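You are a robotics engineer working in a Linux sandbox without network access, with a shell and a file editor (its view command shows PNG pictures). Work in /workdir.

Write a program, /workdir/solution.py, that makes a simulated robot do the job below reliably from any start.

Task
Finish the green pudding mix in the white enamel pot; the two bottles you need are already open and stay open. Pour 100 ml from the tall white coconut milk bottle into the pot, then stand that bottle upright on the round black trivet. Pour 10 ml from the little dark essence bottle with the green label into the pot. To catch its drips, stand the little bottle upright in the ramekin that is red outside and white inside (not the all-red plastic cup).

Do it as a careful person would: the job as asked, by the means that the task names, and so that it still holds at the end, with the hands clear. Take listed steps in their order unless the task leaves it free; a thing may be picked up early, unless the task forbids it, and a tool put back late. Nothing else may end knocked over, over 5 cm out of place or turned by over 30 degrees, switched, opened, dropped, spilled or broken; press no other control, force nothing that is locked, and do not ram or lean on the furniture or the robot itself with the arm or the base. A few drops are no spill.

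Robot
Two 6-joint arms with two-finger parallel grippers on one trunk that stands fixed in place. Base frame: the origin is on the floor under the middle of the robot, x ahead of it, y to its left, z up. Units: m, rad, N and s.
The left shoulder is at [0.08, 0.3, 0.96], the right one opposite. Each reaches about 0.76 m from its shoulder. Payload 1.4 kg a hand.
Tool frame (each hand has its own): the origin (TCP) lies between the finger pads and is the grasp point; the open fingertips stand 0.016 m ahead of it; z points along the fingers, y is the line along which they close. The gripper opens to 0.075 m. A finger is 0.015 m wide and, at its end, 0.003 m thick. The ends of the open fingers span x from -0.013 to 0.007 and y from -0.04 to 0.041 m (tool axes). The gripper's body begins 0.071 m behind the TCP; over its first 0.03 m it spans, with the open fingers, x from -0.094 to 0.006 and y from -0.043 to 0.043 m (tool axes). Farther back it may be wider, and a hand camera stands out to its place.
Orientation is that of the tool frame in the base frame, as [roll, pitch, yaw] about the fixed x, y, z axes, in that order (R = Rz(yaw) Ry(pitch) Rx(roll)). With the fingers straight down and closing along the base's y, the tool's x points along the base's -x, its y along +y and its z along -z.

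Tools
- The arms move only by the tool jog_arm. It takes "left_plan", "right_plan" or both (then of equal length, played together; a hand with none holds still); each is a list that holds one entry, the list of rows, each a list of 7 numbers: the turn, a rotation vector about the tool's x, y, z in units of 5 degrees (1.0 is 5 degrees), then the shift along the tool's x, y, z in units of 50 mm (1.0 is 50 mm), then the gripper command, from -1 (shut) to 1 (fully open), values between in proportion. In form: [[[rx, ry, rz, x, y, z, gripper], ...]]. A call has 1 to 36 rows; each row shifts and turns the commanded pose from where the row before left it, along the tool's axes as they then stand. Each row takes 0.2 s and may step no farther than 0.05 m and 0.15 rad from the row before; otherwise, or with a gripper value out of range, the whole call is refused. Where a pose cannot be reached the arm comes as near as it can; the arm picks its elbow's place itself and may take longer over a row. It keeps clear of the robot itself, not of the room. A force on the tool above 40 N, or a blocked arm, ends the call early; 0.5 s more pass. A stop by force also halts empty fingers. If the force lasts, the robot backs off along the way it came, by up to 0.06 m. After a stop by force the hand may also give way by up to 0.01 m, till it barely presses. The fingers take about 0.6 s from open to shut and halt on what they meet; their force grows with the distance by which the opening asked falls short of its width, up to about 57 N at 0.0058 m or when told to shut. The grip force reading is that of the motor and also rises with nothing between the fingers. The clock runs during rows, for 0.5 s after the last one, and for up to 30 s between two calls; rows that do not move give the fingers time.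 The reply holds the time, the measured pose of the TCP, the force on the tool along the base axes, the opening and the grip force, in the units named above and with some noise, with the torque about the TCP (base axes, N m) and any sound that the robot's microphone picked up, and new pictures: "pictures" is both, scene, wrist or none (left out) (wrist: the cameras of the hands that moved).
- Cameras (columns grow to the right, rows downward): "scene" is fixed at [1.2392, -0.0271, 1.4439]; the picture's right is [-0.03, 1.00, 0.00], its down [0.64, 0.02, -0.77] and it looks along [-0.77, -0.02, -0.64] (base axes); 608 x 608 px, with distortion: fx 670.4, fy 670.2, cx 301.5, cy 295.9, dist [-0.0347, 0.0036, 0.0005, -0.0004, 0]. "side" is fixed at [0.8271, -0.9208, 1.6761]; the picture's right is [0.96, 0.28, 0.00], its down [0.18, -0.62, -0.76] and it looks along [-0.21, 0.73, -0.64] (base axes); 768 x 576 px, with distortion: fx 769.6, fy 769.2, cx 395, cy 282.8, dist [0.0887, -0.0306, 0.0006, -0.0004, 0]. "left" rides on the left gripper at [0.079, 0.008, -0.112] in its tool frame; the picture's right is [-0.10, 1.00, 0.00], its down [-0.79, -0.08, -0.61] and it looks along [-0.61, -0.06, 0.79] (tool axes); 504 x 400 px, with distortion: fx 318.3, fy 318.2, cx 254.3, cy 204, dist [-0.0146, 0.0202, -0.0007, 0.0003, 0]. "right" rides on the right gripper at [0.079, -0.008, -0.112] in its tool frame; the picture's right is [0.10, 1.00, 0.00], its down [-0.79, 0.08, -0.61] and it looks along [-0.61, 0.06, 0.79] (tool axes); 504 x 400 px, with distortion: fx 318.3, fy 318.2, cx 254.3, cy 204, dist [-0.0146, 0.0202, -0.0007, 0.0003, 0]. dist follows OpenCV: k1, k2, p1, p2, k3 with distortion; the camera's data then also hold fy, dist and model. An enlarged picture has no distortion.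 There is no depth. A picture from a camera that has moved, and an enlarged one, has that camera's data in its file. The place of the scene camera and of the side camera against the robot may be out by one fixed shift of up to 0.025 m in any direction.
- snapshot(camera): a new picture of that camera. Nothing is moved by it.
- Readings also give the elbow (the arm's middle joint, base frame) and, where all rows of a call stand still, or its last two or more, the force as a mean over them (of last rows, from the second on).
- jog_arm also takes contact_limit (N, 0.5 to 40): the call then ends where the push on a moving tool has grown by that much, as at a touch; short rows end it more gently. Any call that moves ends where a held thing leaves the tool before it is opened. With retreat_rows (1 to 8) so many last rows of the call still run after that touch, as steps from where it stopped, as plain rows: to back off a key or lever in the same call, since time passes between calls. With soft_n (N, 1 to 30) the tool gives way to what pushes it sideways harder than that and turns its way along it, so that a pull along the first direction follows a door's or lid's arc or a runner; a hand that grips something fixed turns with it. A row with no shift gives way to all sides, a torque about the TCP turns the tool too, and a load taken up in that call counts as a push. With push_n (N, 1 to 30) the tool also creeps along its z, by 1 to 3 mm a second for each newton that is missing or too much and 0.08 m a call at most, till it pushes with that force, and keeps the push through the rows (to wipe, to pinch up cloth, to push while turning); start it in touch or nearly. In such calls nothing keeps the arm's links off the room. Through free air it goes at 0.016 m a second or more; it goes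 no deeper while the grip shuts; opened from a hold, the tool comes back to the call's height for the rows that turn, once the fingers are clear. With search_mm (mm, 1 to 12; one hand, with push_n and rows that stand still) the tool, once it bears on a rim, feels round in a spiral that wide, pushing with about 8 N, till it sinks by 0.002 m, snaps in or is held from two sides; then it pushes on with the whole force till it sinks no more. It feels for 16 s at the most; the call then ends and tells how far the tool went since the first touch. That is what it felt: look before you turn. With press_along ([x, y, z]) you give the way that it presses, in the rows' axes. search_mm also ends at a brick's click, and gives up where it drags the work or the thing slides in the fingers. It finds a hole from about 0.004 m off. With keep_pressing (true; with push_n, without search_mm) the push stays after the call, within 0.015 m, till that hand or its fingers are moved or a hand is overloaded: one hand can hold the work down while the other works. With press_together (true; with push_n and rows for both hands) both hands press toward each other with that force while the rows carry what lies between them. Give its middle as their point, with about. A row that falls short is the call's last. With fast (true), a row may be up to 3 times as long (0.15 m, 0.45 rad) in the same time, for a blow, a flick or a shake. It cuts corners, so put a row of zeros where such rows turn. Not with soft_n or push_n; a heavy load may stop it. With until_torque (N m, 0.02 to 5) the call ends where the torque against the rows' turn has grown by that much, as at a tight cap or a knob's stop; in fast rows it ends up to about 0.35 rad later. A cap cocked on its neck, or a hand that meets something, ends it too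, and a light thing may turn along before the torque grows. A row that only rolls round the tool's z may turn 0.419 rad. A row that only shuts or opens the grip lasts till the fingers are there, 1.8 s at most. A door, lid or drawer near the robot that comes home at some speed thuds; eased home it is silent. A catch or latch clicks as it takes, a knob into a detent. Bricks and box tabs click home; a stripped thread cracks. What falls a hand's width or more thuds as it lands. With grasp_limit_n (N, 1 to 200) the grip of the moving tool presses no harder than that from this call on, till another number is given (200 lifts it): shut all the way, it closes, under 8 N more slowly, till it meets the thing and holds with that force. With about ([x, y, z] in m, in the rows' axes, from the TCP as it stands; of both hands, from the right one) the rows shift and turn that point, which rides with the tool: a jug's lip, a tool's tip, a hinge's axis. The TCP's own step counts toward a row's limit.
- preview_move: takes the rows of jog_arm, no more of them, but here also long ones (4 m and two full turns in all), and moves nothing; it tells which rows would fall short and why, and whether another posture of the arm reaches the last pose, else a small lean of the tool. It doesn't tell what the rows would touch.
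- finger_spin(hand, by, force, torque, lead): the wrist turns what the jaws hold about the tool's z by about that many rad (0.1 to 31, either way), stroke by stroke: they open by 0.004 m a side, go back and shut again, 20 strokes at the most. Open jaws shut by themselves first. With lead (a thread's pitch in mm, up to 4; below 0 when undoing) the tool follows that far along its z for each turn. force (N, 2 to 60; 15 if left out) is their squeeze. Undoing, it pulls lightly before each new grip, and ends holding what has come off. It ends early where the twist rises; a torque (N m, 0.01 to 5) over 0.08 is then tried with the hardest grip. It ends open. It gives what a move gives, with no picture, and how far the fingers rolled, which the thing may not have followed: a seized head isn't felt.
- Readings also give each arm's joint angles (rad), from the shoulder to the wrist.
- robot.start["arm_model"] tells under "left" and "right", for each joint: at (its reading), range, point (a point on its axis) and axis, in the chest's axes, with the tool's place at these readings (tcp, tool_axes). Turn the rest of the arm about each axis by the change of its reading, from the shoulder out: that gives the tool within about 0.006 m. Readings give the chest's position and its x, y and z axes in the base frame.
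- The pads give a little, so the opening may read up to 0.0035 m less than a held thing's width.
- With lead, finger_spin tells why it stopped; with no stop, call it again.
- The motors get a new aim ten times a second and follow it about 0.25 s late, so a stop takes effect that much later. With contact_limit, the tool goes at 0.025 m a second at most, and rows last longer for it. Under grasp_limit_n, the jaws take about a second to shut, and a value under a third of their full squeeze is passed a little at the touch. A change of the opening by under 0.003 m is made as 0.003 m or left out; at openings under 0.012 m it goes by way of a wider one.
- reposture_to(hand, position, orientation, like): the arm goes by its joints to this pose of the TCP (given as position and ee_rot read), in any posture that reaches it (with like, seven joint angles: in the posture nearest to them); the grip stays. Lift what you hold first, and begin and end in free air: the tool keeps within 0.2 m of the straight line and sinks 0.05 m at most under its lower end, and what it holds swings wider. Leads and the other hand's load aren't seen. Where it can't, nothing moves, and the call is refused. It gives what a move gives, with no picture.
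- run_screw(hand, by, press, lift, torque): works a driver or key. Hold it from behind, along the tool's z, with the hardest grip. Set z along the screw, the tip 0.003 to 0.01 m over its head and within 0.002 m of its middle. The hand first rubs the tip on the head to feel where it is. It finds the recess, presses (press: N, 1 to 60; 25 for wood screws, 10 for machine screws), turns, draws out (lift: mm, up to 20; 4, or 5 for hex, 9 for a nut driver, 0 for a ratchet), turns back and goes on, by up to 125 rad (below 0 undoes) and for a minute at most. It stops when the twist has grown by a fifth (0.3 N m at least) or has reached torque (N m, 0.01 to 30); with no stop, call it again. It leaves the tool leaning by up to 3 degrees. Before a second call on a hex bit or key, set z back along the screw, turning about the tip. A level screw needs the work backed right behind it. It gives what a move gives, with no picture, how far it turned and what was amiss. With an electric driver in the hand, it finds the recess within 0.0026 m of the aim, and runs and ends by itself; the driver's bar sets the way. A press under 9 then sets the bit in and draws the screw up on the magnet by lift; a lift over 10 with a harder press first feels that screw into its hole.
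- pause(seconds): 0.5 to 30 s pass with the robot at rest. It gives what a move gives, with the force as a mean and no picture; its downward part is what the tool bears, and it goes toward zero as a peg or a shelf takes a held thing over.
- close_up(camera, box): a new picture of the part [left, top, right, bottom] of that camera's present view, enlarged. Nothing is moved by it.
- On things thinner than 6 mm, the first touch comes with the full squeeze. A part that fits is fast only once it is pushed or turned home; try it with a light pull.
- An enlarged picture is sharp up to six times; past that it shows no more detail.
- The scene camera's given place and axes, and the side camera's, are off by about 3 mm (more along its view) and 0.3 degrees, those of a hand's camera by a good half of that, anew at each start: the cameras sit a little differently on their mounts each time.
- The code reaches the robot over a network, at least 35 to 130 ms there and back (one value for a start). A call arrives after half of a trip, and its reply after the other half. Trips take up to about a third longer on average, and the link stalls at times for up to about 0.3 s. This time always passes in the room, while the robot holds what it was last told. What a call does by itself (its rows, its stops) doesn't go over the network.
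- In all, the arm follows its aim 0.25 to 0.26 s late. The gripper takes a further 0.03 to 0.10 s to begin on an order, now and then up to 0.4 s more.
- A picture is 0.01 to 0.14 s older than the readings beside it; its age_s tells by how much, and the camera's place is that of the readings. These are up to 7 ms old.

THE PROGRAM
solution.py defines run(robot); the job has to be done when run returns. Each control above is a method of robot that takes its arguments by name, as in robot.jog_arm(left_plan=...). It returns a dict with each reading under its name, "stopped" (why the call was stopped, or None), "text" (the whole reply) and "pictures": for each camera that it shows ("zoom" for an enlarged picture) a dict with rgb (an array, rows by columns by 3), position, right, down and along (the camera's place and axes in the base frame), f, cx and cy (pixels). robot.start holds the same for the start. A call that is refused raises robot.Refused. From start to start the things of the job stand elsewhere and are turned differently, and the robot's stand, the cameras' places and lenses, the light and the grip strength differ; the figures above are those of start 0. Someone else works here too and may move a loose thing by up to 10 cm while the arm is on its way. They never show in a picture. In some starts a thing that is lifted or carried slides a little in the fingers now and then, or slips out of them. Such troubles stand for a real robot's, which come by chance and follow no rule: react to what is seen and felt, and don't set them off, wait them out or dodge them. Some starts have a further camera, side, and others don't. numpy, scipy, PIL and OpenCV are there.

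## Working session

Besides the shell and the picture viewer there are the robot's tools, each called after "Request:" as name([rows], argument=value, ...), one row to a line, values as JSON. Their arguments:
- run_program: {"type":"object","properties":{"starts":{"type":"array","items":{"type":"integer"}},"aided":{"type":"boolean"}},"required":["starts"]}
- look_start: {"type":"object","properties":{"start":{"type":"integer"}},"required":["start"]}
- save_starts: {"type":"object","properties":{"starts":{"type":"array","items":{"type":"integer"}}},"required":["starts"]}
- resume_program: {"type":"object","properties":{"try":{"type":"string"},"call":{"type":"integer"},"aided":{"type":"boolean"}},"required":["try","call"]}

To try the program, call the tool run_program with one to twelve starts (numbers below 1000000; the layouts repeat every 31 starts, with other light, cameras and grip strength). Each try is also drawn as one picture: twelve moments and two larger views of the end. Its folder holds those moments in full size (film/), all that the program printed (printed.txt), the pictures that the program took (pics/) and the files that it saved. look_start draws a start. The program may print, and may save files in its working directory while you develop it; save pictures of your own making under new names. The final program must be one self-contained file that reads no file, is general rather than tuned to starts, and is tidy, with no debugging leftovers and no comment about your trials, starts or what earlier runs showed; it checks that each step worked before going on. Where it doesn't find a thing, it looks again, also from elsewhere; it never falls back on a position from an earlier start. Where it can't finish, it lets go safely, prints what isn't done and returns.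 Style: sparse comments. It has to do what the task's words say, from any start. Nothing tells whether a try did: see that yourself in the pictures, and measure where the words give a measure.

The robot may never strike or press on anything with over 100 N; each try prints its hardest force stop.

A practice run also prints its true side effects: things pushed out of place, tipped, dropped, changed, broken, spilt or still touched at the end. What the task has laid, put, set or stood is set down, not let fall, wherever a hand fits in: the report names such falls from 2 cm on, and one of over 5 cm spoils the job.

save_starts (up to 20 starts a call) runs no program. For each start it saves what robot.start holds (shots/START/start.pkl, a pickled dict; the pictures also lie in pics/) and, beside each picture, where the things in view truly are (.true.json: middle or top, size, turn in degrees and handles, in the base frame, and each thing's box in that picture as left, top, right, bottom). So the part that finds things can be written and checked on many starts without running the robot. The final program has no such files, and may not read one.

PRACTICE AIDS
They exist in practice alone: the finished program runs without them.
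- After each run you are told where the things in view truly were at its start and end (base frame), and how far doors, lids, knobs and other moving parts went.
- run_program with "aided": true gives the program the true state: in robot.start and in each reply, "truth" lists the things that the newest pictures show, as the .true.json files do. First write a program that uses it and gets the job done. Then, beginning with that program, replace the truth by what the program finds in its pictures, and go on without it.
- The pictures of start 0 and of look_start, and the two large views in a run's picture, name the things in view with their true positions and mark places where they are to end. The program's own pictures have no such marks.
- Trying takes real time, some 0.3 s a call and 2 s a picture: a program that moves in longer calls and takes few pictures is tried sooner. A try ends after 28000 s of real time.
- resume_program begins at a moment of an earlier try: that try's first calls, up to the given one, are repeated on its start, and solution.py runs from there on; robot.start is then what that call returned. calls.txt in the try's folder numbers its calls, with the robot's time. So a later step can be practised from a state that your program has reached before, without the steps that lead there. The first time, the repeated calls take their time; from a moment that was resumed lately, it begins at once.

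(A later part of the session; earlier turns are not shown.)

```bash
cd /workdir && cat src/a_kin.py src/b_see.py
```

```text
from collections import namedtuple

import cv2
import numpy as np
from scipy import ndimage, optimize
from scipy.spatial.transform import Rotation

UP = np.array([0.0, 0.0, 1.0])
TABLE = 0.76
rad = np.radians
norm = np.linalg.norm


class Trouble(Exception):
    """A step did not work."""


class Upset(Trouble):
    """Something broke off an arm's move; the step can be taken up again."""

    def __init__(self, arm, reason):
        super().__init__(reason)
        self.arm = arm


def unit(v):
    v = np.asarray(v, float)
    return v / norm(v, axis=-1, keepdims=True)


def ramp(value, low, high):
    return np.clip((value - low) / (high - low), 0, 1)


def bearing(v):
    return np.arctan2(v[..., 1], v[..., 0])


def level(heading):
    return np.stack([np.cos(heading), np.sin(heading), 0 * heading], -1)


def turn(vector):
    return Rotation.from_rotvec(vector).as_matrix()


def turn_of(matrix):
    return Rotation.from_matrix(matrix).as_rotvec()


def tool_axes(heading, dip, roll=0.0):
    """Fingers along a compass heading, dipped below level, rolled about themselves."""
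    angles = np.stack(np.broadcast_arrays(heading, np.pi / 2 + dip, roll), -1)
    return Rotation.from_euler("ZYZ", angles.reshape(-1, 3)).as_matrix().reshape(angles.shape + (3,))


class Kinematics:
    """Closed-form model of one arm, with its lengths taken from the robot's arm_model."""

    LEAST_BEND = 0.255  # a straighter elbow wobbles

    def __init__(self, model, chest):
        self.used = [i for i, a in enumerate(model["axis"]) if norm(a) > 0.5]
        at = np.array(model["at"])[self.used]
        points = np.array(model["point"])[self.used] + chest
        axes = unit(np.array(model["axis"])[self.used])
        self.low, self.high = np.array(model["range"])[self.used].T
        self.rest = np.array([0, 0, 0, 0, np.pi / 2, 0])
        R, t = np.eye(3), np.zeros(3)
        P, A = [], []
        for point, axis, change in zip(points, axes, self.rest - at):
            P.append(R @ point + t)
            A.append(R @ axis)
            r = turn(axis * change)
            t, R = t + R @ (point - r @ point), R @ r
        tcp = R @ (np.array(model["tcp"]) + chest) + t
        self.sign = np.sign([A[0][2], 1, 1, 1, A[4][0], A[5][2]])
        self.base = np.array([P[0][0], P[0][1], P[1][2]])
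        self.inset = P[1][0] - P[0][0]
        self.upper = P[2][2] - P[1][2]
        self.fore = norm(P[3] - P[2])
        self.bend = np.arctan2(P[2][0] - P[3][0], P[3][2] - P[2][2])
        self.link = P[4][2] - P[3][2]
        self.hand = np.array([tcp[0] - P[5][0], 0.0, tcp[2] - P[4][2]])

    def chain(self, q):
        """Shoulder, elbow, pitch joint, wrist, TCP and the tool's axes for joint angles [..., 6]."""
        a = (np.asarray(q, float) - self.rest) * self.sign
        flat = a.reshape(-1, 6)
        out = level(flat[:, 0])
        pitch = np.cumsum(flat[:, 1:4], 1)
        joints = [self.base + self.inset * out]
        for length, angle in zip((self.upper, self.fore, self.link), (pitch - [0, self.bend, 0]).T):
            joints.append(joints[-1] + length * (np.sin(angle)[:, None] * out + np.cos(angle)[:, None] * UP))
        R = (Rotation.from_euler("ZYX", np.c_[flat[:, 0], pitch[:, 2], flat[:, 4]])
             * Rotation.from_euler("Z", flat[:, 5:6])).as_matrix()
        joints.append(joints[-1] + R @ self.hand)
        return np.stack(joints, 1).reshape(a.shape[:-1] + (5, 3)), R.reshape(a.shape[:-1] + (3, 3))

    def pose(self, q):
        joints, R = self.chain(q)
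        return joints[..., 4, :], R

    def slack(self, q):
        """How much farther the arm could stretch."""
        return self.span(self.LEAST_BEND) - self.span(q[..., 2] - self.bend)

    def span(self, elbow):
        return np.hypot(self.upper + self.fore * np.cos(elbow), self.fore * np.sin(elbow))

    def solve(self, p, R):
        """Joint angles for tool poses, and how far (rad) they stay from limits and from full stretch."""
        w = p - R @ self.hand - self.base
        yaw = bearing(w)
        c, s = np.cos(yaw), np.sin(yaw)
        ahead = c[..., None] * R[..., 0, :] + s[..., None] * R[..., 1, :]
        aside = c[..., None] * R[..., 1, :] - s[..., None] * R[..., 0, :]
        pitch = np.arctan2(ahead[..., 2], R[..., 2, 2]) % (2 * np.pi)
        swing = -np.arcsin(np.clip(aside[..., 2], -1, 1))
        roll = np.arctan2(aside[..., 0], aside[..., 1])
        x = np.hypot(w[..., 0], w[..., 1]) - self.inset - self.link * np.sin(pitch)
        z = w[..., 2] - self.link * np.cos(pitch)
        cosine = (x * x + z * z - self.upper ** 2 - self.fore ** 2) / (2 * self.upper * self.fore)
        elbow = np.arccos(np.clip(cosine, -1, 1))
        shoulder = np.arctan2(x, z) - np.arctan2(self.fore * np.sin(elbow), self.upper + self.fore * np.cos(elbow))
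        q = np.stack([yaw, shoulder, elbow + self.bend, pitch - shoulder - elbow - self.bend, swing, roll], -1)
        q = q * self.sign + self.rest
        room = np.minimum(q - self.low, self.high - q).min(-1)
        return q, np.minimum(room, elbow - self.LEAST_BEND + np.minimum(1 - cosine, 0))


def blur(image, sigma):
    return cv2.GaussianBlur(image, (0, 0), sigma)


class View:
    """One picture, freed of distortion, with the place and axes of its camera."""

    def __init__(self, picture, shift=0.0, shrink=1.0):
        rgb = np.asarray(picture["rgb"], np.float32)
        self.focal = np.array([picture["f"], picture.get("fy", picture["f"])], float)
        self.middle = np.array([picture["cx"], picture["cy"]], float)
        if "dist" in picture:
            K = np.array([[self.focal[0], 0, self.middle[0]], [0, self.focal[1], self.middle[1]], [0, 0, 1]])
            maps = cv2.initUndistortRectifyMap(K, np.array(picture["dist"], float), None, K, rgb.shape[1::-1], cv2.CV_32FC1)
            rgb = cv2.remap(rgb, *maps, cv2.INTER_CUBIC, borderMode=cv2.BORDER_REPLICATE).clip(0, 255)
        if shrink < 1:
            rgb = cv2.resize(rgb, None, fx=shrink, fy=shrink, interpolation=cv2.INTER_AREA)
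            self.focal, self.middle = self.focal * shrink, (self.middle + 0.5) * shrink - 0.5
        self.rgb, self.size = rgb, np.array(rgb.shape[1::-1])
        self.log = blur(np.log(rgb + 15), 0.7)
        self.eye = np.array(picture["position"], float) + shift
        self.axes = np.array([picture["right"], picture["down"], picture["along"]], float)
        self.free = np.ones(rgb.shape[:2], np.uint8)
        self.cache = {}

    def project(self, points):
        d = (points - self.eye) @ self.axes.T
        return self.middle + self.focal * d[..., :2] / np.maximum(d[..., 2:], 1e-3)

    def scale(self, point):
        """Pixels to the metre at a point."""
        return self.focal[0] / max((point - self.eye) @ self.axes[2], 0.02)

    def hide_balls(self, middles, radii):
        for middle, radius in zip(middles, radii):
            if (middle - self.eye) @ self.axes[2] > 2 * radius:
                cv2.circle(self.free, self.project(middle).astype(int).tolist(), int(radius * self.scale(middle)), 0, -1)

    def hide_hull(self, points):
        cv2.fillConvexPoly(self.free, cv2.convexHull(self.project(points).astype(np.int32)), 0)

    def pick(self, image, uv):
        u, v = np.moveaxis(np.clip(uv + 0.5, 0, self.size - 1).astype(int), -1, 0)
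        return image[v, u]

    def shows(self, uv, unhidden=True):
        return ((uv > 1) & (uv < self.size - 2)).all(-1) & (self.pick(self.free, uv) >= unhidden)

    @staticmethod
    def sample(image, uv):
        at = [uv[..., 1], uv[..., 0]]
        return np.stack([ndimage.map_coordinates(image[..., i], at, order=1, mode="nearest") for i in range(3)], -1)

    def edges(self, sigma):
        """Cosine and sine of twice the edge direction, fading out on faint edges."""
        if sigma not in self.cache:
            gx, gy = (cv2.Sobel(self.log, cv2.CV_32F, *order, scale=1 / 8) for order in ((1, 0), (0, 1)))
            xx, yy, xy = (gx * gx).mean(2), (gy * gy).mean(2), (gx * gy).mean(2)
            self.cache[sigma] = blur(np.dstack([xx - yy, 2 * xy]) / (xx + yy + 0.04 ** 2)[..., None], sigma)
        return self.cache[sigma]

    def colours(self):
        """How far each pixel is of each colour that the things are known by."""
        if "colours" not in self.cache:
            rgb = blur(self.rgb, 0.8) + 3
            some = rgb[(self.free > 0) | (self.free.mean() < 0.1)][::7]
            bright = some[some.min(1) >= np.percentile(some.min(1), 88)]
            rgb = rgb / np.median(bright / bright.mean(1, keepdims=True), 0)
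            r, g, b = np.moveaxis(rgb / rgb.mean(2, keepdims=True), 2, 0)
            light = rgb.mean(2) / np.median(some.mean(1))
            plain = ramp(np.maximum(np.maximum(r, g), b) - np.minimum(np.minimum(r, g), b), 0.4, 0.22)
            self.cache["colours"] = {
                "white": plain * ramp(light, 0.3, 1.2),
                "black": plain * ramp(light, 1.0, 0.6),
                "dark": ramp(light, 0.8, 0.4),
                "red": ramp(r - g, 0.5, 1.2),
                "pink": ramp(r - g, 0.15, 0.3) * ramp(b - g, -0.05, 0.03) * ramp(light, 0.5, 1.1),
                "mint": ramp(np.minimum(g - r, 1.5 * (b - r)), 0.15, 0.3) * ramp(light, 0.4, 1.0),
                "label": np.maximum(ramp(g - b, 0.15, 0.45) * ramp(g - r, -0.15, 0), ramp(light, 0.35, 0.15))}
        return self.cache["colours"]


class Shape:
    """A round thing: its outline as (radius, height) and the circles on it that show as edges.

    Paint gives colours with the spots that have them; sure is the score from which it counts as seen.
    """

    def __init__(self, name, outline, rings, paint, pitch, sure, mouth=None):
        self.name, self.outline, self.paint = name, np.array(outline), paint
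        self.pitch, self.sure, self.mouth = pitch, sure, mouth
        self.radius, self.height = self.outline.max(0)
        heights = np.linspace(0.6 * self.radius, self.height - 0.01, 6)
        self.balls = heights, np.interp(heights, *self.outline.T[::-1])
        rows = []
        for (r0, z0), (r1, z1) in zip(outline, outline[1:]):
            count = round(np.hypot(r1 - r0, z1 - z0) / pitch) if z1 > z0 else 0
            for t in (np.arange(count) + 0.5) / max(count, 1):
                rows += [(r0 + t * (r1 - r0), z0 + t * (z1 - z0), (r1 - r0) / (z1 - z0), 0, side) for side in (-1, 1)]
        for r, z, slope in rings:
            around = np.linspace(0, 2 * np.pi, max(12, round(2 * np.pi * r / pitch)), endpoint=False)
            rows += [(r, z, slope, angle + 0.1, 0) for angle in around]
        self.r, self.z, self.slope, self.angle, self.side = np.array(rows).T

    @staticmethod
    def frame(view, foot, axis):
        high = ((view.eye - foot) * axis).sum(-1, keepdims=True)
        flat = view.eye - foot - high * axis
        far = norm(flat, axis=-1, keepdims=True)
        return np.stack([flat / far, np.cross(axis, flat / far), axis + 0 * flat], -2), far, high

    def contour(self, view, foot, axis=UP):
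        """Pixels, normals and visibility of the edges that the thing shows in these poses."""
        frame, far, high = self.frame(view, foot, axis)
        limit = (self.r + self.slope * (high - self.z)) / far
        ring = self.side == 0
        cos = np.where(ring, np.cos(self.angle), np.clip(limit, -1, 1))
        sin = np.where(ring, np.sin(self.angle), self.side * np.sqrt(1 - cos * cos))
        seen = np.where(ring, cos > np.minimum(limit, self.r / far), np.abs(limit) < 0.8)
        points = np.stack([self.r * cos, self.r * sin, self.z + 0 * cos], -1) @ frame + foot[..., None, :]
        along = np.stack([np.where(ring, -sin, self.slope * cos), np.where(ring, cos, self.slope * sin), ~ring + 0 * cos], -1)
        uv = view.project(points)
        normal = unit(np.cross(points - view.eye, along @ frame) @ view.axes[:2].T + 1e-12)
        return uv, normal, seen, seen & view.shows(uv)

    def edge_score(self, view, foot, axis, sigma):
        uv, n, seen, shown = self.contour(view, foot, axis)
        edges = view.pick(view.edges(sigma), uv)
        match = edges[..., 0] * (n[..., 0] ** 2 - n[..., 1] ** 2) + edges[..., 1] * 2 * n[..., 0] * n[..., 1]
        return (match * shown).sum(-1) / np.maximum(shown.sum(-1), 0.6 * seen.sum(-1))

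    def paint_score(self, view, foot, axis):
        frame = self.frame(view, foot, axis)[0]
        scores = []
        for colour, spots, angles in self.paint:
            local = np.array([(r * np.cos(a), r * np.sin(a), z) for r, z in spots for a in rad(angles)])
            uv = view.project(local @ frame + foot[..., None, :])
            scores.append(np.where(view.shows(uv), view.pick(view.colours()[colour], uv), 0.4).mean(-1))
        return np.prod(np.array(scores) + 0.02, 0) ** (1 / len(scores))

    def score(self, view, foot, axis=UP, sigma=0.8):
        return self.edge_score(view, foot, axis, sigma) * (0.2 + 0.8 * self.paint_score(view, foot, axis))

    def search(self, view, near, span, spread=(0.05, 0.05, 0.004, 1e-4), count=5):
        """The likeliest standing places as (score, foot, axis), within span (depth, side, height) of a point."""
        frame = self.frame(view, near, UP)[0]
        step = max(self.radius / 12, 2.5 / view.scale(near), max(span) / 150, (np.prod(span) / 1500) ** (1 / 3))
        lines = [step * np.arange(-round(half / step), round(half / step) + 1) for half in span]
        grid = np.stack(np.meshgrid(*lines, indexing="ij"), -1)
        feet = near + grid.reshape(-1, 3) @ frame
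        rough = np.where(view.shows(view.project(feet + UP * self.height / 2), False), self.paint_score(view, feet, UP), 0)
        hopeful = np.argsort(-rough)[:5000]
        merit = np.zeros(grid.shape[:3])
        merit.flat[hopeful] = self.score(view, feet[hopeful], UP, round(0.7 * step * view.scale(near), 1))
        peaks = np.flatnonzero((merit == ndimage.maximum_filter(merit, 5)) & (merit > 0))
        found = [self.fit(view, feet[i], spread, 1.5 * step + spread[3] * self.height / 3)
                 for i in peaks[np.argsort(-merit.flat[peaks])[:count]]]
        return sorted(((self.score(view, *pose), *pose) for pose in found), key=lambda hit: -hit[0])

    def fit(self, view, foot, spread, reach):
        """Draws a guessed place onto the edges near it; spread is its doubt in depth, side, height and lean."""
        frame = self.frame(view, foot, UP)[0]
        doubt = np.array([*spread, spread[3]])
        middle = foot + UP * self.height / 2

        def poses(x):
            leaning = unit(UP + (x * doubt)[..., 3:] @ frame[:2])
            return middle + (x * doubt)[..., :3] @ frame - leaning * self.height / 2, leaning

        x = np.zeros(5)
        for width in np.geomspace(max(2.5, reach * view.scale(middle)), 1.5, 6):
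            uv, normal, _, shown = self.contour(view, *poses(x + np.vstack([np.zeros(5), 1e-3 * np.eye(5)])))
            keep = shown[0]
            if keep.sum() < 10:
                break
            uv, normal = uv[:, keep], normal[0, keep]
            steps = np.linspace(-1.5 * width, 1.5 * width, 2 * int(2 * width) + 3)
            strip = view.sample(view.log, uv[0, :, None] + steps[:, None] * normal[:, None])
            slope = norm(np.gradient(strip, steps, axis=1), axis=2)
            peak = (slope[:, 1:-1] >= slope[:, :-2]) & (slope[:, 1:-1] > slope[:, 2:])
            merit = peak * slope[:, 1:-1] / (slope[:, 1:-1] + 0.06) * np.exp(-0.5 * (steps[1:-1] / width) ** 2)
            best, rows = merit.argmax(1), np.arange(len(merit))
            a, b, c = (slope[rows, best + i] for i in range(3))
            offset = steps[best + 1] + (steps[1] - steps[0]) * np.clip((c - a) / (2 * (2 * b - a - c) + 1e-9), -0.5, 0.5)
            jacobian = ((uv[1:] - uv[0]) * normal).sum(-1).T / 1e-3
            change = np.zeros(5)
            for _ in range(4):
                miss = (offset - jacobian @ change) / (0.5 * width)
                weight = merit[rows, best] / (1 + miss ** 2) / width ** 2
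                change = np.linalg.solve(jacobian.T * weight @ jacobian + np.eye(5), jacobian.T * weight @ offset - x)
            x += change
        return poses(x)


OPEN = -50
FRONT, BACK, AROUND = range(-60, 61, 30), range(120, 241, 30), range(0, 360, 30)
MILK = Shape("milk bottle",
             [(0.034, 0.005), (0.034, 0.122), (0.029, 0.14), (0.016, 0.175), (0.016, 0.198)],
             [(0.0335, 0.003, 0), (0.02, 0.18, -0.5), (0.0165, 0.181, 0), (0.016, 0.198, OPEN)],
             [("white", [(0.034, 0.015), (0.034, 0.06), (0.034, 0.11)], FRONT),
              ("white", [(0.029, 0.14), (0.021, 0.16)], FRONT)], 0.006, 0.42, mouth=0.198)
ESSENCE = Shape("essence bottle",
                [(0.0175, 0.004), (0.0175, 0.055), (0.01, 0.07)],
                [(0.0168, 0.001, 0), (0.0175, 0.01, 0), (0.0172, 0.0555, OPEN), (0.012, 0.0738, OPEN)],
                [("label", [(0.0175, 0.015), (0.0175, 0.032), (0.0175, 0.05)], FRONT)], 0.004, 0.3, mouth=0.09)
ESSENCE_TOP = Shape("top of the essence bottle",
                    [(0.0175, 0.032), (0.0175, 0.055), (0.01, 0.07)],
                    [(0.0172, 0.0555, OPEN), (0.012, 0.0738, OPEN)],
                    [("label", [(0.0175, 0.04), (0.0175, 0.05)], FRONT)], 0.003, 0.3)
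POT = Shape("pot",
            [(0.096, 0.008), (0.102, 0.07)],
            [(0.0955, 0.004, 0.1), (0.1068, 0.09, OPEN), (0.1032, 0.09, OPEN)],
            [("mint", [(0.03, 0.045), (0.07, 0.045)], BACK), ("white", [(0.1, 0.07)], BACK)], 0.014, 0.33)
RAMEKIN = Shape("ramekin",
                [(0.043, 0.002), (0.0435, 0.034), (0.045, 0.042)],
                [(0.0428, 0.0005, 0), (0.043, 0.046, OPEN)],
                [("red", [(0.044, 0.015), (0.044, 0.03)], FRONT), ("white", [(0.038, 0.035), (0.037, 0.025)], BACK)], 0.006, 0.36)
TRIVET = Shape("trivet",
               [(0.09, 0.01), (0.09, 0.018)],
               [(0.0895, 0.015, OPEN), (0.081, 0.015, OPEN)],
               [("black", [(0.085, 0.017)], AROUND), ("dark", [(0.03, 0.017), (0.06, 0.017)], AROUND)], 0.012, 0.3)
MOULD = Shape("mould",
              [(0.078, 0.005), (0.097, 0.065), (0.104, 0.071)],
              [(0.102, 0.071, OPEN)],
              [("pink", [(0.09, 0.06), (0.08, 0.04)], BACK), ("pink", [(0.1, 0.069), (0.095, 0.06)], FRONT)], 0.012, 0.27)
THINGS = [POT, MILK, RAMEKIN, TRIVET, MOULD, ESSENCE]
PAIRS = [{MILK, TRIVET}, {ESSENCE, RAMEKIN}]
```

```bash
cd /workdir && cat src/c_arm.py src/d_room.py
```

```text
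class Grip(namedtuple("Grip", "shape dip height ahead")):
    """A bottle in the fingers: their dip when it stands, and where their line meets its axis."""

    @property
    def axis(self):
        return -np.array([np.cos(self.dip), 0, np.sin(self.dip)])

    def point(self, height):
        """A point of the bottle's axis, in the tool frame."""
        return UP * self.ahead + np.multiply.outer(height - self.height, self.axis)

    def overhang(self):
        """How far the bottle's mouth stands ahead of the fingers' front edge, which the stream has to pass."""
        x, _, z = self.point(self.shape.mouth)
        return z - np.interp(x, [-0.075, -0.053, -0.034, -0.016], [-0.048, -0.037, -0.021, -0.001])

    def margin(self):
        """How far the bottle may yet slide till its shoulder or the fingertips are near, or its stream meets a finger."""
        return min(self.shape.outline[1, 1] - 0.007 - self.height, 0.012 - self.ahead, self.overhang() + 0.002)

    def pose(self, foot, heading, back=0.0, up=0.0, dip=0.0):
        """The tool's pose for a bottle standing at foot, or one drawn back, raised and dipped from there."""
        R = tool_axes(heading, self.dip + dip)
        return foot + UP * (self.height + up) - R[..., 2] * (self.ahead + back), R


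class Label:
    """Follows the print on a held bottle in the hand's pictures, which tells how it has slid and turned in the fingers."""

    def __init__(self, view, grip):
        self.first = grip
        radius, top = grip.shape.outline[1]
        self.sigma = radius * view.scale(grip.point(grip.height)) / 45
        around, z = map(np.ravel, np.meshgrid(rad(np.arange(-46, 47, 2)), np.arange(0.011, top - 0.002, radius / 28)))
        ring = rad(np.arange(0, 360, 2))
        collar = np.broadcast_arrays(grip.shape.r[-1] - 0.0018, ring, grip.shape.z[-1])
        self.spots, self.x = np.hstack([[radius + 0 * z, around, z], collar]), np.array([*grip[1:], 0, 0])
        pattern = self.sample(view, self.contrast(view), self.x)
        boldest = np.argsort(-np.abs(pattern))[:1000]
        self.spots, self.pattern = self.spots[:, boldest], pattern[boldest]

    def contrast(self, view):
        return np.tanh((blur(view.log[..., 1], self.sigma) - blur(view.log[..., 1], 3 * self.sigma)) / 0.06)

    def sample(self, view, image, x, every=1):
        """The image at the label's spots, for x = dip, height, ahead, offset along the jaws and spin."""
        dip, height, ahead, offset, spin = np.moveaxis(x, -1, 0)[..., None]
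        radius, around, z = self.spots[:, ::every]
        out, up = radius * np.cos(around + spin), z - height
        uv = view.project(np.stack([out * np.sin(dip) - up * np.cos(dip), offset + radius * np.sin(around + spin),
                                    ahead - out * np.cos(dip) - up * np.sin(dip)], -1))
        return ndimage.map_coordinates(image, [uv[..., 1], uv[..., 0]], order=1) * view.shows(uv)

    def track(self, view):
        """The grip as it is now, or None if the print is not found."""
        image = self.contrast(view)

        def misfit(x):
            return np.r_[2 * (self.sample(view, image, x) - self.pattern), (x - self.x) / [0.15, 0.01, 0.005, 0.0005, 0.02]]

        def fit(x):
            return optimize.least_squares(misfit, x, loss="soft_l1", x_scale=[0.02, 0.001, 0.001, 0.001, 0.02], max_nfev=20).x

        def match(x):
            return unit(self.sample(view, image, x) + 1e-9) @ unit(self.pattern)

        x = fit(self.x)
        if match(x) < 0.85:
            lines = rad(np.arange(-12, 25, 6)), np.arange(-0.012, 0.028, self.first.shape.radius / 18), np.arange(-0.012, 0.013, 0.006)
            guesses = self.x + np.stack(np.meshgrid(*lines, 0, rad(np.arange(-12, 13, 3))), -1).reshape(-1, 5)
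            merits = self.sample(view, image, guesses, 5) @ self.pattern[::5]
            x = max([x, *map(fit, guesses[np.argsort(-merits)[:6]])], key=match)
        if match(x) > 0.65:
            self.x = x
            return Grip(self.first.shape, *x[:3])


class Arm:
    """Moves one soft arm along joint paths, making up for friction and for the sag under a load."""

    FRICTION = np.array([0.0025, 0.007, 0.007, 0.0055, 0.0036, 0.0036])
    STIFFNESS = np.array([80.0, 80.0, 80.0, 10.0, 10.0, 10.0])
    OPEN = 0.075
    HEAVY = 0.17
    # Balls (x, y, z, radius) that fill the hand; those of a finger count y from its pad.
    FINGER = np.array([(-0.003, 0, 0.005, 0.011), (-0.012, 0.002, -0.028, 0.02), (-0.008, 0.006, -0.062, 0.02),
                       (-0.045, 0.006, -0.058, 0.022), (-0.078, 0.006, -0.068, 0.02)])
    BODY = np.array([(-0.044, 0, -0.1, 0.055), (-0.044, 0, -0.15, 0.045), (0.04, 0, -0.115, 0.015), (0.086, 0, -0.12, 0.015)])

    def __init__(self, robot, side):
        self.robot, self.side = robot, side
        self.kin = Kinematics(robot.start["arm_model"][side], np.array(robot.start["chest position"]))
        self.bias = np.eye(3)  # turn from the tool's axes as read to the true ones
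        self.droop = 0.0  # how much lower the hand truly is than read
        self.trim, self.way = np.zeros(6), np.zeros(6)
        self.opening, self.grip, self.label, self.mass = self.OPEN, None, None, 0.0
        self.read(robot.start)
        self.aim, self.goal = self.kin.pose(self.q), self.q

    def read(self, reply):
        R = Rotation.from_euler("xyz", reply[self.side + "_ee_rot"]).as_matrix()
        self.q = self.kin.solve(np.array(reply[self.side + "_position"]), R)[0]
        self.width, self.time = reply[self.side + "_width"], reply["time_s"]

    def pose(self, q=None):
        p, R = self.kin.pose(self.q if q is None else q)
        return p, R @ self.bias

    def solve(self, p, R):
        return self.kin.solve(p, R @ self.bias.T)

    def held(self, q=None):
        """Foot and axis of the bottle in the hand."""
        p, R = self.pose(q)
        return p + R @ self.grip.point(0.0), R @ self.grip.axis

    def grip_on(self, bottle, foot):
        """The grip that the fingers, as they are now, have on a standing bottle."""
        p, R = self.pose()
        dip = np.arcsin(-R[2, 2])
        ahead = (foot - p) @ level(bearing(R[:, 2])) / np.cos(dip)
        return Grip(bottle, dip, p[2] - ahead * np.sin(dip) - foot[2], ahead)

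    def tilt(self, q=None):
        return np.arccos(self.held(q)[1][..., 2])

    def balls(self, q, grip=None):
        """Middles and radii of balls that fill the arm and the bottle in its hand."""
        joints, R = self.kin.chain(q)
        finger = self.FINGER + [0, grip.shape.radius if grip else self.OPEN / 2, 0, 0]
        hand = [self.BODY, finger, finger * [1, -1, 1, 1]]
        if grip:
            hand.append(np.c_[grip.point(grip.shape.balls[0]), grip.shape.balls[1]])
        hand = np.vstack(hand)
        along = np.r_[np.linspace(0.4, 2, 9), 3]
        links = np.maximum(0, 1 - np.abs(along[:, None] - np.arange(5))) @ joints
        middles = joints[..., 4:, :] + hand[:, :3] @ np.swapaxes(R @ self.bias, -1, -2)
        return np.concatenate([middles, links], -2), np.r_[hand[:, 3], np.full(len(along), 0.045)]

    def sag(self, q, grip):
        """How far each joint gives for a kilogram of bottle."""
        p, R = self.kin.pose(q[..., None, :] + np.vstack([np.zeros(6), 1e-4 * np.eye(6)]))
        z = (p + R @ (grip.point(0.35 * grip.shape.height) if grip else np.zeros(3)))[..., 2]
        return -9.81 * (z[..., 1:] - z[..., :1]) / 1e-4 / self.STIFFNESS

    def lag(self, q, grip, mass):
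        """How far the TCP hangs under its command."""
        return norm(self.kin.pose(q - mass * self.sag(q, grip))[0] - self.kin.pose(q)[0], axis=-1)

    def rows_to(self, q):
        p, R = self.kin.pose(q)
        shift, spin = p - self.aim[0], turn_of(self.aim[1].T @ R)
        count = int(max(norm(shift) / 0.048, norm(spin) / 0.145)) + 1
        rows = [[*spin / count / rad(5), *shift @ self.aim[1] @ turn(spin * i / count) / count / 0.05] for i in range(count)]
        self.aim = p, R
        return rows

    def send(self, rows, **options):
        for first in range(0, len(rows), 36):
            plan = [[*map(float, row), 2 * self.opening / self.OPEN - 1] for row in rows[first:first + 36]]
            reply = self.robot.jog_arm(**{self.side + "_plan": [plan]}, **options)
            self.read(reply)
            slipped = self.grip and self.width < self.grip.shape.radius
            if slipped:
                self.grip, self.mass = None, 0.0
            if reply["stopped"]:
                # The robot now aims at where it stopped, and has since sunk under its load.
                self.aim = self.kin.pose(self.q - 0.8 * self.mass * self.sag(self.q, self.grip))
                self.goal, self.way = self.q, np.zeros(6)
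            if slipped or reply["stopped"]:
                raise Upset(self, "the bottle slipped out of the fingers" if slipped else reply["stopped"])
        return reply

    def look(self, in_tool_frame=False):
        """What the hand's camera shows, with the gripper blanked out."""
        view = View(self.send([[0.0] * 6], pictures="wrist")["pictures"][self.side])
        p, R = self.kin.pose(self.q)
        view.eye, view.axes = (view.eye - p) @ R, view.axes @ R
        pad = self.width / 2 - 0.001
        finger = np.array([(0.008, pad, 0.018), (-0.014, pad, 0.018), (0.008, pad + 0.006, 0.018), (-0.094, pad, -0.05),
                           (0.008, pad, -0.07), (0.008, pad + 0.028, -0.06)])
        body = np.array([(x, y, z) for x in (-0.094, 0.008) for y in (-0.06, 0.06) for z in (-0.1, -0.064)])
        for part in (finger, finger * [1, -1, 1], body):
            view.hide_hull(part)
        if not in_tool_frame:
            p, R = self.pose()
            view.eye, view.axes = p + R @ view.eye, view.axes @ R.T
        return view

    def check_grip(self):
        self.grip = self.label.track(self.look(in_tool_frame=True)) or self.grip

    def loose(self):
        """Whether the bottle has slid so far that it wants a new grip."""
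        now, first = self.grip, self.label.first
        return abs(now.dip - first.dip) > rad(14) or now.margin() < min(first.margin() - 0.003, 0)

    def wait(self, seconds):
        self.send([[0.0] * 6] * max(1, round(seconds / 0.2)))

    def set_opening(self, opening):
        self.opening = opening
        self.wait(0.8)

    def command(self, goal):
        """The joint angles to ask for, and by how much they lead the goal for friction and load."""
        lead = self.FRICTION * self.way - self.mass * self.sag(goal, self.grip)
        aim = np.clip(goal + lead + self.trim, self.kin.low + 0.01, self.kin.high - 0.01)
        return aim + max(0, self.kin.bend + self.kin.LEAST_BEND - aim[2]) * np.array([0, -0.5, 1, -0.5, 0, 0]), lead

    def follow(self, path, pace=1.0, mass=None, wait=0.2, free=True):
        """Runs along a path of joint angles, while the load changes to mass. Free: nothing is touched at its end."""
        path = np.vstack([self.goal, path])
        p, R = self.kin.pose(path)
        steps = np.maximum(norm(np.diff(p, axis=0), axis=1) / 0.03, norm(np.diff(R, axis=0), axis=(1, 2)) / 0.13)
        effort = np.r_[0, np.cumsum(steps + 1e-9)]
        t = np.linspace(0, 1, int(effort[-1] / pace) + 3)[1:]
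        t = t * t * (3 - 2 * t)
        goals = np.transpose([np.interp(t * effort[-1], effort, joint) for joint in path.T])
        masses = self.mass + t * (0.0 if mass is None else mass - self.mass)
        rows = []
        for goal, self.mass in zip(goals, masses):
            self.way, self.goal = np.clip(self.way + (goal - self.goal) / 0.002, -1, 1), goal
            aim, lead = self.command(goal)
            rows += self.rows_to(aim)
        rows += [[0.0] * 6] * round(wait / 0.2)
        sliding = free & (np.abs(self.way) > 0.99)
        if self.mass > self.HEAVY:
            # Ease off till friction helps to bear the load, or the robot takes its sag for a blocked arm.
            self.way[1:4] = 0.98 * np.sign(self.sag(goal, self.grip)[1:4])
            rows += [[0.0] * 6] + self.rows_to(self.command(goal)[0])
        self.send(rows)
        self.trim = np.where(sliding, np.clip(aim - lead - self.q, -0.03, 0.03), self.trim)
        self.goal = np.where(sliding, aim - lead - self.trim, goal)

    def settle(self, q, tolerance):
        """Corrects what is left of a move, unless the load is such that the arm would stick and jump."""
        for _ in range(2):
            if self.mass < self.HEAVY and norm(self.pose(q)[0] - self.pose()[0]) > tolerance:
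                self.goal = self.q
                self.follow(q)

    def line(self, p, R=None, tolerance=1.0, **how):
        p0, R0 = self.pose()
        t = np.linspace(0, 1, 9)[1:, None]
        path = self.solve(p0 + t * (p - p0), R0 @ turn(t * turn_of(R0.T @ (R0 if R is None else R))))[0]
        self.follow(path, **how)
        self.settle(path[-1], tolerance)

    def weigh(self):
        """Takes what the lift has left in the trim to be the bottle's own weight."""
        sag, weight = self.sag(self.q, self.grip), self.FRICTION ** -2
        more = max(-self.mass, -(weight * sag) @ self.trim / ((weight * sag) @ sag))
        self.mass, self.trim = self.mass + more, self.trim + more * sag


class Room:
    """Where the things stand, and what the cameras show of them."""

    BEAM = np.array([0.17, 0.42, 0.86])  # front, end and top of the beam that bears the arms
    MIDDLE = np.array([0.55, 0.05, TABLE])

    def __init__(self, robot, arms):
        self.robot, self.arms = robot, arms
        self.cameras = {name: View(picture) for name, picture in robot.start["pictures"].items() if name in ("scene", "side")}
        self.places, self.mistakes, self.handle = {}, {}, None

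    def view(self, camera, middle=None, size=None, detail=np.inf):
        """A new picture from a fixed camera, or a close-up of so wide a field, with the arms blanked out."""
        whole = self.cameras[camera]
        if middle is None:
            picture, shrink = self.robot.snapshot(camera=camera)["pictures"][camera], 1.0
        else:
            width = int(np.clip(size * whole.scale(middle), 60, whole.size.min()))
            corner = np.clip(whole.project(middle) - width / 2, 0, whole.size - width).astype(int).tolist()
            picture = self.robot.close_up(camera=camera, box=corner + [at + width for at in corner])["pictures"]["zoom"]
            shrink = detail * whole.focal[0] / (picture["f"] * whole.scale(middle))
        view = View(picture, whole.eye - picture["position"], shrink)
        for arm in self.arms:
            middles, radii = arm.balls(arm.q, arm.grip)
            view.hide_balls(middles, radii + 0.008)
        return view

    def align(self, shape, foot):
        """Shifts the fixed cameras, and so all that they have shown, till a thing stands where a hand has seen it."""
        by = (foot - self.places[shape]) * [1, 1, 0]
        for view in self.cameras.values():
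            view.eye = view.eye + by
        self.places = {thing: at + by for thing, at in self.places.items()}

    def inspect(self, shape, foot, doubt=0.004):
        """Score and foot of a thing in the close-up of each fixed camera that has it in its field."""
        seen, middle = {}, foot + UP * shape.height / 2
        for camera, whole in self.cameras.items():
            if whole.shows(whole.project(middle)):
                view = self.view(camera, middle, 2.6 * max(shape.radius, shape.height / 2) + 0.06, 1000 + 4 / shape.pitch)
                hits = shape.search(view, foot, (0.01 + doubt, 0.01 + doubt, 0), (0.03, 0.03, doubt, 1e-4), 3)
                if hits and hits[0][0] > 0.5 * shape.sure:
                    seen[camera] = hits[0][:2]
        return seen

    def refine(self, shape):
        """The place of a thing, made more exact by close-ups."""
        foot = self.places[shape]
        hits = [[hit] for hit in self.inspect(shape, foot).values() if hit[0] > shape.sure]
        self.places[shape] = np.r_[agree(hits, foot)[1][:2], foot[2]]
        return self.places[shape]

    def candidates(self, shape, views):
        """Places where the thing may stand, best first; one that two views agree on counts for both."""
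        known = shape in self.places
        near, span = (self.places[shape], 0.15) if known else (self.MIDDLE, 0.48)
        hits = [[hit for hit in shape.search(view, near, (span, span, 0), (0.05, 0.05, 0.004 if known else 0.012, 1e-4))
                 if self.vacant(shape, hit[1])] for view in views]
        places = []
        for _, foot, _ in sorted(sum(hits, []), key=lambda hit: -hit[0]):
            if all(norm(foot - other) > 0.02 for _, other in places):
                places.append(agree(hits, foot))
        return sorted(places, key=lambda place: -place[0])

    def vacant(self, shape, foot):
        taken = [(at, other.radius) for other, at in self.places.items() if other is not shape and {shape, other} not in PAIRS]
        return all(norm((foot - at)[:2]) > 0.8 * radius for at, radius in taken + self.mistakes.get(shape, []))

    def find(self, shape, views):
        """Confirms or corrects the place of a thing, and tells whether it was seen."""
        best = shape.sure, None
        for score, foot in self.candidates(shape, views)[:3]:
            if score < 0.55 * shape.sure or best[0] > 1.6 * shape.sure:
                break
            if best[1] is None and shape in self.places and norm((foot - self.places[shape])[:2]) < 0.008:
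                return True
            if score < 2.2 * shape.sure:
                score, foot = agree([[hit] for hit in self.inspect(shape, foot).values()], foot)
            if score > best[0]:
                best = score, foot
        if best[1] is not None:
            self.places[shape] = np.r_[best[1][:2], self.places[shape][2] if shape in self.places else TABLE]
            if shape is POT:
                self.find_handle(views)
        return best[1] is not None

    def find_handle(self, views):
        angles = rad(np.arange(0, 360, 5))
        outline = [(0.146, 0), (0.142, 9), (0.142, -9), (0.13, 17), (0.13, -17), (0.115, 20), (0.115, -20)]
        points = self.places[POT] + 0.082 * UP + np.array([r * level(angles + rad(a)) for r, a in outline])
        dark = 0.0
        for view in views:
            uv = view.project(points)
            dark = dark + np.where(view.shows(uv), view.pick(view.colours()["dark"], uv), 0.4).sum(0)
        self.handle = angles[dark.argmax()]

    def update(self, shapes=None):
        """Looks for things with the fixed cameras, by default for all that stand, and returns those seen."""
        held = [arm.grip.shape for arm in self.arms if arm.grip]
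        views = [self.view(camera) for camera in self.cameras]
        return [shape for shape in shapes or THINGS if shape not in held and self.find(shape, views)]

    def level_cameras(self):
        """Takes out the cameras' offsets in height and from each other, by the pot's known size."""
        feet = {camera: foot for camera, (score, foot) in self.inspect(POT, self.places[POT], 0.025).items() if score > POT.sure}
        if feet:
            mean = np.mean(list(feet.values()), 0)
            self.places[POT] = np.r_[mean[:2], TABLE]
            for camera, view in self.cameras.items():
                view.eye = view.eye + self.places[POT] - feet.get(camera, mean)

    def clearance(self, arm, q, grip=None, skip=()):
        """The least gap between the arm, with what it holds, and the table, the beam and the things."""
        middles, radii = arm.balls(q, grip)
        x, y, z = np.moveaxis(middles, -1, 0)
        blocks = [(np.maximum(x - self.BEAM[0], np.abs(y) - self.BEAM[1]), z - self.BEAM[2])]
        posts = [(foot, shape.radius, shape.height) for shape, foot in self.places.items() if shape not in skip]
        if POT in self.places:
            posts.append((self.places[POT], 0.107, 0.092))
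        if self.handle is not None:
            posts.append((self.places[POT] + 0.115 * level(self.handle), 0.042, 0.088))
        blocks += [(np.hypot(x - foot[0], y - foot[1]) - radius, z - foot[2] - height) for foot, radius, height in posts]
        gap = z - TABLE + 0.008
        for beside, above in blocks:
            outside = np.hypot(np.maximum(beside, 0), np.maximum(above, 0))
            gap = np.minimum(gap, outside + np.minimum(np.maximum(beside, above), 0))
        return (gap - radii).min(-1)

    def hidden_level(self, arm, q, grip):
        """The share of the cameras' view of the level in the pot that the arm would take."""
        middles, radii = arm.balls(q, grip)
        seen, whole = 0.0, 1e-9
        for view in self.cameras.values():
            points = wall(self.places[POT], view, rad(np.arange(-50, 51, 10)), np.array([0.046]))[0]
            rays = unit(view.eye - points)
            worth = view.shows(view.project(points)) * (view.scale(points[5]) * norm(rays[5, :2])) ** 2
            off = middles[..., None, :] - points
            miss = np.sqrt(np.maximum((off * off).sum(-1) - (off * rays).sum(-1) ** 2, 0)) - radii[:, None]
            seen, whole = seen + ramp(miss.min(-2), 0, 0.02) @ worth, whole + worth.sum()
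        return 1 - seen / whole


def agree(hits, foot):
    """The summed score and the mean foot of each view's best hit near a foot."""
    near = [[hit for hit in some if norm(hit[1] - foot) < 0.025][:1] for some in hits]
    scores, feet = map(np.array, zip((1e-6, foot), *(hit[:2] for hit in sum(near, []))))
    return scores.sum(), np.average(feet, 0, scores ** 2)


def wall(pot, view, angles, heights):
    """Points [height, angle] of the pot's inner wall, on the side that faces away from the camera."""
    around = level(bearing(pot - view.eye) + angles)
    return pot + (0.0928 + 0.085 * heights)[:, None, None] * around + heights[:, None, None] * UP
```

```bash
cd /workdir && cat src/e_plan.py src/f_gauge.py
```

```text
class Step(namedtuple("Step", "bottle top millilitres margin holder floor leeway mass grips looks fullest capacity flow")):
    """One bottle's part of the job.

    Top is what shows of the bottle at its holder, and leeway how far above the holder's floor it may seem to land.
    The first of the grips is the best. Looks are offsets (back, up, dip) from the grasp. Capacity gives the
    millilitres that stay in the bottle at each of the tilts, running on below zero as the tilt is read some
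    degrees out; what is over that runs out at flow times its square a second.
    """


TILTS = rad([60, 70, 75, 80, 85, 110])
STEPS = [
    Step(MILK, MILK, 100, 2.5, TRIVET, floor=0.018, leeway=0.04, mass=0.3,
         grips=[*(Grip(MILK, dip, 0.095, 0.0) for dip in rad([15, 10, 20, 5, 25])),
                *(Grip(MILK, dip, 0.108, 0.004) for dip in rad([15, 10, 5])), Grip(MILK, rad(5), 0.11, 0.009)],
         looks=[(0.16, 0.03, rad(27)), (0.085, 0, 0), (0.052, 0, 0)],
         fullest=350, capacity=[502, 454, 403, 313, 208, -300], flow=0.006),
    Step(ESSENCE, ESSENCE_TOP, 10, 0.5, RAMEKIN, floor=0.011, leeway=0.022, mass=0.08,
         grips=[Grip(ESSENCE, dip, 0.04, 0.007) for dip in rad([30, 33, 36, 39])],
         looks=[(0.1, 0.03, rad(15)), (0.045, 0, 0), (0, 0, 0)],
         fullest=34, capacity=[52, 44, 37, 28, 18, -27], flow=0.37)]
REST_TILT, USUAL_TILT, FULL_TILT = rad([62, 87, 101])


def shortfall(value, wanted):
    """0 from the wanted value on, 1 at none of it, and rising steeply below that."""
    return np.maximum(0, 1 - value / wanted) ** 2 - 50 * np.minimum(0, value / wanted)


def minimise(cost, low, high, count=300):
    """Samples within bounds, ever more closely round the best samples."""
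    random = np.random.default_rng(0)
    x = random.uniform(low, high, (3 * count, len(low)))
    for spread in (0.15, 0.1, 0.06, 0.03, 0.015):
        best = x[np.argsort(cost(x))[:20]]
        x = np.vstack([best, best[random.integers(0, 20, count)] + random.normal(0, spread, (count, len(low))) * np.subtract(high, low)])
        x = np.clip(x, low, high)
    costs = cost(x)
    return x[costs.argmin()], costs.min()


def strain(room, arm, q, margin, grip=None, skip=(), gap=0.006):
    """How near joint angles bring the arm to its limits or to the things about; over 1 is too near."""
    return np.maximum(shortfall(margin, 0.12), shortfall(room.clearance(arm, q, grip, skip) - gap, 0.03))


def plan_heading(room, arm, grip, foot, offsets, skip):
    """The best heading of the fingers for taking or leaving a bottle by way of these offsets, and its cost."""
    aside = rad(np.arange(-80, 81, 4))
    headings = bearing(foot - arm.kin.base) + aside
    q, margin = map(np.array, zip(*(arm.solve(*grip.pose(foot, headings, *offset)) for offset in offsets)))
    cost = np.maximum(strain(room, arm, q, margin, skip=skip), shortfall(arm.kin.slack(q), 0.035)).max(0) + 0.5 * aside ** 2
    return headings[cost.argmin()], cost.min()


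def plan_pick(room, arm, grip, step):
    offsets = [*step.looks, (0, 0, 0), (0.015, 0.04, 0)]
    return plan_heading(room, arm, grip, room.places[step.bottle], offsets, [step.bottle])


def plan_place(room, arm, grip, foot, holder=None):
    offsets = [(0, 0.06, 0), (0, 0, 0), (0.04, 0, 0), (0.07, 0.02, 0)]
    return plan_heading(room, arm, grip, foot, offsets, [grip.shape, holder])


def plan_pour(room, arm, grip, mass, heed=0.6):
    """Joint angles from which a roll of the wrist alone pours into the pot, and their cost; heed is that of a hidden level."""
    pot = room.places[POT]

    def postures(x):
        aside, dip, dx, dy, high, way = x.T
        tilts = np.array([REST_TILT, USUAL_TILT, FULL_TILT])[:, None]
        rolls = np.arccos(np.clip((np.cos(tilts) - np.sin(grip.dip) * np.sin(dip)) / (np.cos(grip.dip) * np.cos(dip)), -1, 1))
        rolls *= np.sign(way)
        R = tool_axes(bearing(pot - arm.kin.base) + aside, dip, rolls[1])
        mouth = pot + np.c_[dx, dy, POT.height + high] - 0.015 * R @ grip.axis
        q, margin = arm.solve(mouth - R @ grip.point(grip.shape.height), R)
        q = q + np.multiply.outer(rolls - rolls[1], np.eye(6)[5] * arm.kin.sign)
        return q, np.minimum(margin - 0.02, arm.kin.high[5] - np.abs(q[2, :, 5]) + 0.03)

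    def cost(x):
        q, margin = postures(x)
        aside, dip, dx, dy, high, _ = x.T
        return (strain(room, arm, q, margin, grip, [grip.shape], 0.022).max(0) + heed * room.hidden_level(arm, q[0], grip) ** 2
                + 0.2 * aside ** 2 + 0.5 * (dip - grip.dip) ** 2 + (np.hypot(dx, dy) / 0.07) ** 4 + (high / 0.25) ** 2
                + ramp(arm.lag(q[0], grip, mass), 0.038, 0.054) ** 2 + 1.5 * ramp(grip.overhang() + 0.04 * np.tan(dip), 0.03, 0) ** 2)

    x, least = minimise(cost, [-1.2, -0.1, -0.06, -0.06, 0.02, -1], [1.2, 0.8, 0.06, 0.06, 0.17, 1], 150)
    return postures(x[None])[0][0, 0], least


def plan_travel(room, arm, goal, skip=()):
    """A curve of joint angles to the goal that rises or draws back where things are in the way."""
    t = np.linspace(0, 1, 21)[:, None]
    blend = np.hstack([(1 - t) ** 3, 3 * t * (1 - t) ** 2, 3 * t * t * (1 - t), t ** 3])
    ends = np.array([arm.q, goal])
    p, R = arm.pose(ends)
    gaps = room.clearance(arm, ends, arm.grip, skip)
    wanted = np.minimum(0.055, np.minimum(gaps[0] + 0.25 * t, gaps[1] + 0.25 * (1 - t)))[:, 0]

    def paths(x):
        up, back = x[:, :2, None], x[:, 2:, None]
        bends, margin = arm.solve(p + up * UP - back * level(bearing(p - arm.kin.base)), R)
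        return blend @ np.stack([arm.q + 0 * bends[:, 0], bends[:, 0], bends[:, 1], goal + 0 * bends[:, 0]], 1), margin.min(1)

    def cost(x):
        path, margin = paths(x)
        lack = (wanted - room.clearance(arm, path, arm.grip, skip)).max(1)
        return shortfall(0.04 - lack, 0.04) + shortfall(margin + 0.3, 0.3) + 0.3 * norm(x, axis=1)

    x, least = minimise(cost, [0, 0, -0.1, -0.1], [0.35, 0.35, 0.3, 0.3], 40)
    if least > 1.2:
        raise Trouble("there is no clear way for the %s arm" % arm.side)
    return paths(x[None])[0][0]


class Window:
    """A stretch of the pot's far wall, watched in close-ups of one camera."""

    PITCH = 0.0001
    HEIGHTS = np.arange(0.03, 0.066, PITCH)
    SECTOR = 16
    GLARE = 0.00035  # how far the bright wall seems to reach into the mix, for each unit of log contrast

    def __init__(self, room, camera, angle):
        self.room, self.camera = room, camera
        angles = angle + rad(np.arange(-24, 24, 0.25))
        self.points = wall(room.places[POT], room.cameras[camera], angles, self.HEIGHTS).swapaxes(0, 1)
        self.heights, self.doubts = self.edge()

    def edge(self):
        """For each sector the height at which the green of the mix gives way to the enamel, and its doubt."""
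        view = self.room.view(self.camera, self.points.mean((0, 1)), 0.085)
        uv = view.project(self.points)
        sectors = (-1, self.SECTOR, len(self.HEIGHTS))
        colours = view.sample(view.log, uv).reshape(*sectors, 3)
        usable = (view.shows(uv).reshape(sectors) & (colours.max(-1) < np.log(265))).all(1)
        _, green, blue = np.moveaxis(colours.mean(1), -1, 0)
        slopes = ndimage.gaussian_filter1d(blue - green, 5, 1, order=1)
        slopes = slopes * ndimage.minimum_filter1d(usable, 45, 1, mode="constant")
        each, rows = np.arange(len(slopes)), 22 + slopes[:, 22:-22].argmax(1)
        a, b, c = (slopes[each, rows + i] for i in (-1, 0, 1))
        mix, enamel = (ndimage.uniform_filter1d(green, 13, 1)[each, rows + i] for i in (-21, 21))
        noise = np.median(np.abs(slopes[slopes != 0])) + 1e-4 if slopes.any() else np.inf
        heights = self.HEIGHTS[rows] + self.PITCH * (c - a) / (2 * (2 * b - a - c) + 1e-12) + self.GLARE * (enamel - mix)
        return heights, np.where(np.minimum(a, c) > 4 * noise, 0.0005 * noise / np.maximum(b, 1e-9), np.inf)


class Gauge:
    """Measures what has come into the pot by how far the edge of the mix has climbed its far wall."""

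    ML_PER_METRE = 1e6 * np.pi * 0.0947 ** 2

    def __init__(self, room):
        windows = [Window(room, camera, angle) for camera in room.cameras for angle in rad([-46, 0, 46])]
        self.windows = [window for window in windows if np.isfinite(window.doubts).sum() > 2]
        self.sectors = sum(np.isfinite(window.doubts).sum() for window in self.windows)

    def read(self):
        """Millilitres added since the gauge was set, and their doubt."""
        amounts, weights = [], []
        for window in self.windows:
            heights, doubts = window.edge()
            amounts += list((heights - window.heights) * self.ML_PER_METRE)
            weights += list(1 / (0.25 + (doubts ** 2 + window.doubts ** 2) * self.ML_PER_METRE ** 2))
        amounts, weights = np.array(amounts), np.array(weights)
        if (weights > 0).sum() < 4:
            return 0.0, np.inf
        amount = weighted_median(amounts, weights)
        scatter = 0.3 + 1.5 * weighted_median(np.abs(amounts - amount), weights)
        for _ in range(4):
            trust = weights / (1 + ((amounts - amount) / (2 * scatter)) ** 2) ** 2
            amount = np.average(amounts, weights=trust)
        return amount, scatter * norm(trust) / trust.sum()


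def weighted_median(values, weights):
    order = np.argsort(values)
    return values[order[np.searchsorted(np.cumsum(weights[order]), weights.sum() / 2)]]


class Dose:
    """Keeps count of what a bottle has given, and works out the tilt for its next go."""

    HOLD = 2.0

    def __init__(self, step):
        self.step, self.poured, self.content = step, 0.0, step.fullest
        self.gauge, self.before = None, 0.0
        self.running = self.guessed = False

    def begin(self, gauge):
        """Counts on with a new gauge. The tilt reads differently in each posture, so what it told of the content is void."""
        self.gauge = gauge if gauge.sectors > 5 else None
        self.before, self.content = self.poured, self.step.fullest - self.poured

    def holds(self, tilt):
        return np.interp(tilt, TILTS, self.step.capacity)

    def excess(self, wanted):
        """How much has to stand above the lip for the wanted amount to run out in one go."""
        return (wanted + np.sqrt(wanted ** 2 + 4 * wanted / (self.step.flow * (self.HOLD + 1)))) / 2

    def done(self):
        return self.poured > self.step.millilitres - self.step.margin

    def wanted(self):
        """What the next go may give: a share of what is missing, or all of it while the onset is still sought."""
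        whole = self.step.millilitres
        share = 0.55 if self.poured > self.before + 0.5 * self.step.margin else 0.9
        return min(share * (whole - self.poured) + 0.3 * self.step.margin, 0.4 * whole)

    def tilt(self):
        return np.interp(self.content - self.excess(self.wanted()), self.step.capacity[::-1], TILTS[::-1])

    def book(self, tilt):
        """Reads the gauge after a go at this tilt. If it can't be read, a go that follows a flow counts as planned."""
        self.running = False
        for _ in range(3):
            amount, doubt = self.gauge.read()
            gain = self.before + amount - self.poured
            if doubt < 0.1 * self.step.millilitres and gain > -3:
                self.content = self.holds(tilt) + self.excess(max(gain, 0) + doubt) - max(gain, 0)
                self.poured += gain
                return
        self.gauge, self.guessed = None, True
        if self.poured > self.step.margin:
            self.poured += self.wanted()
```

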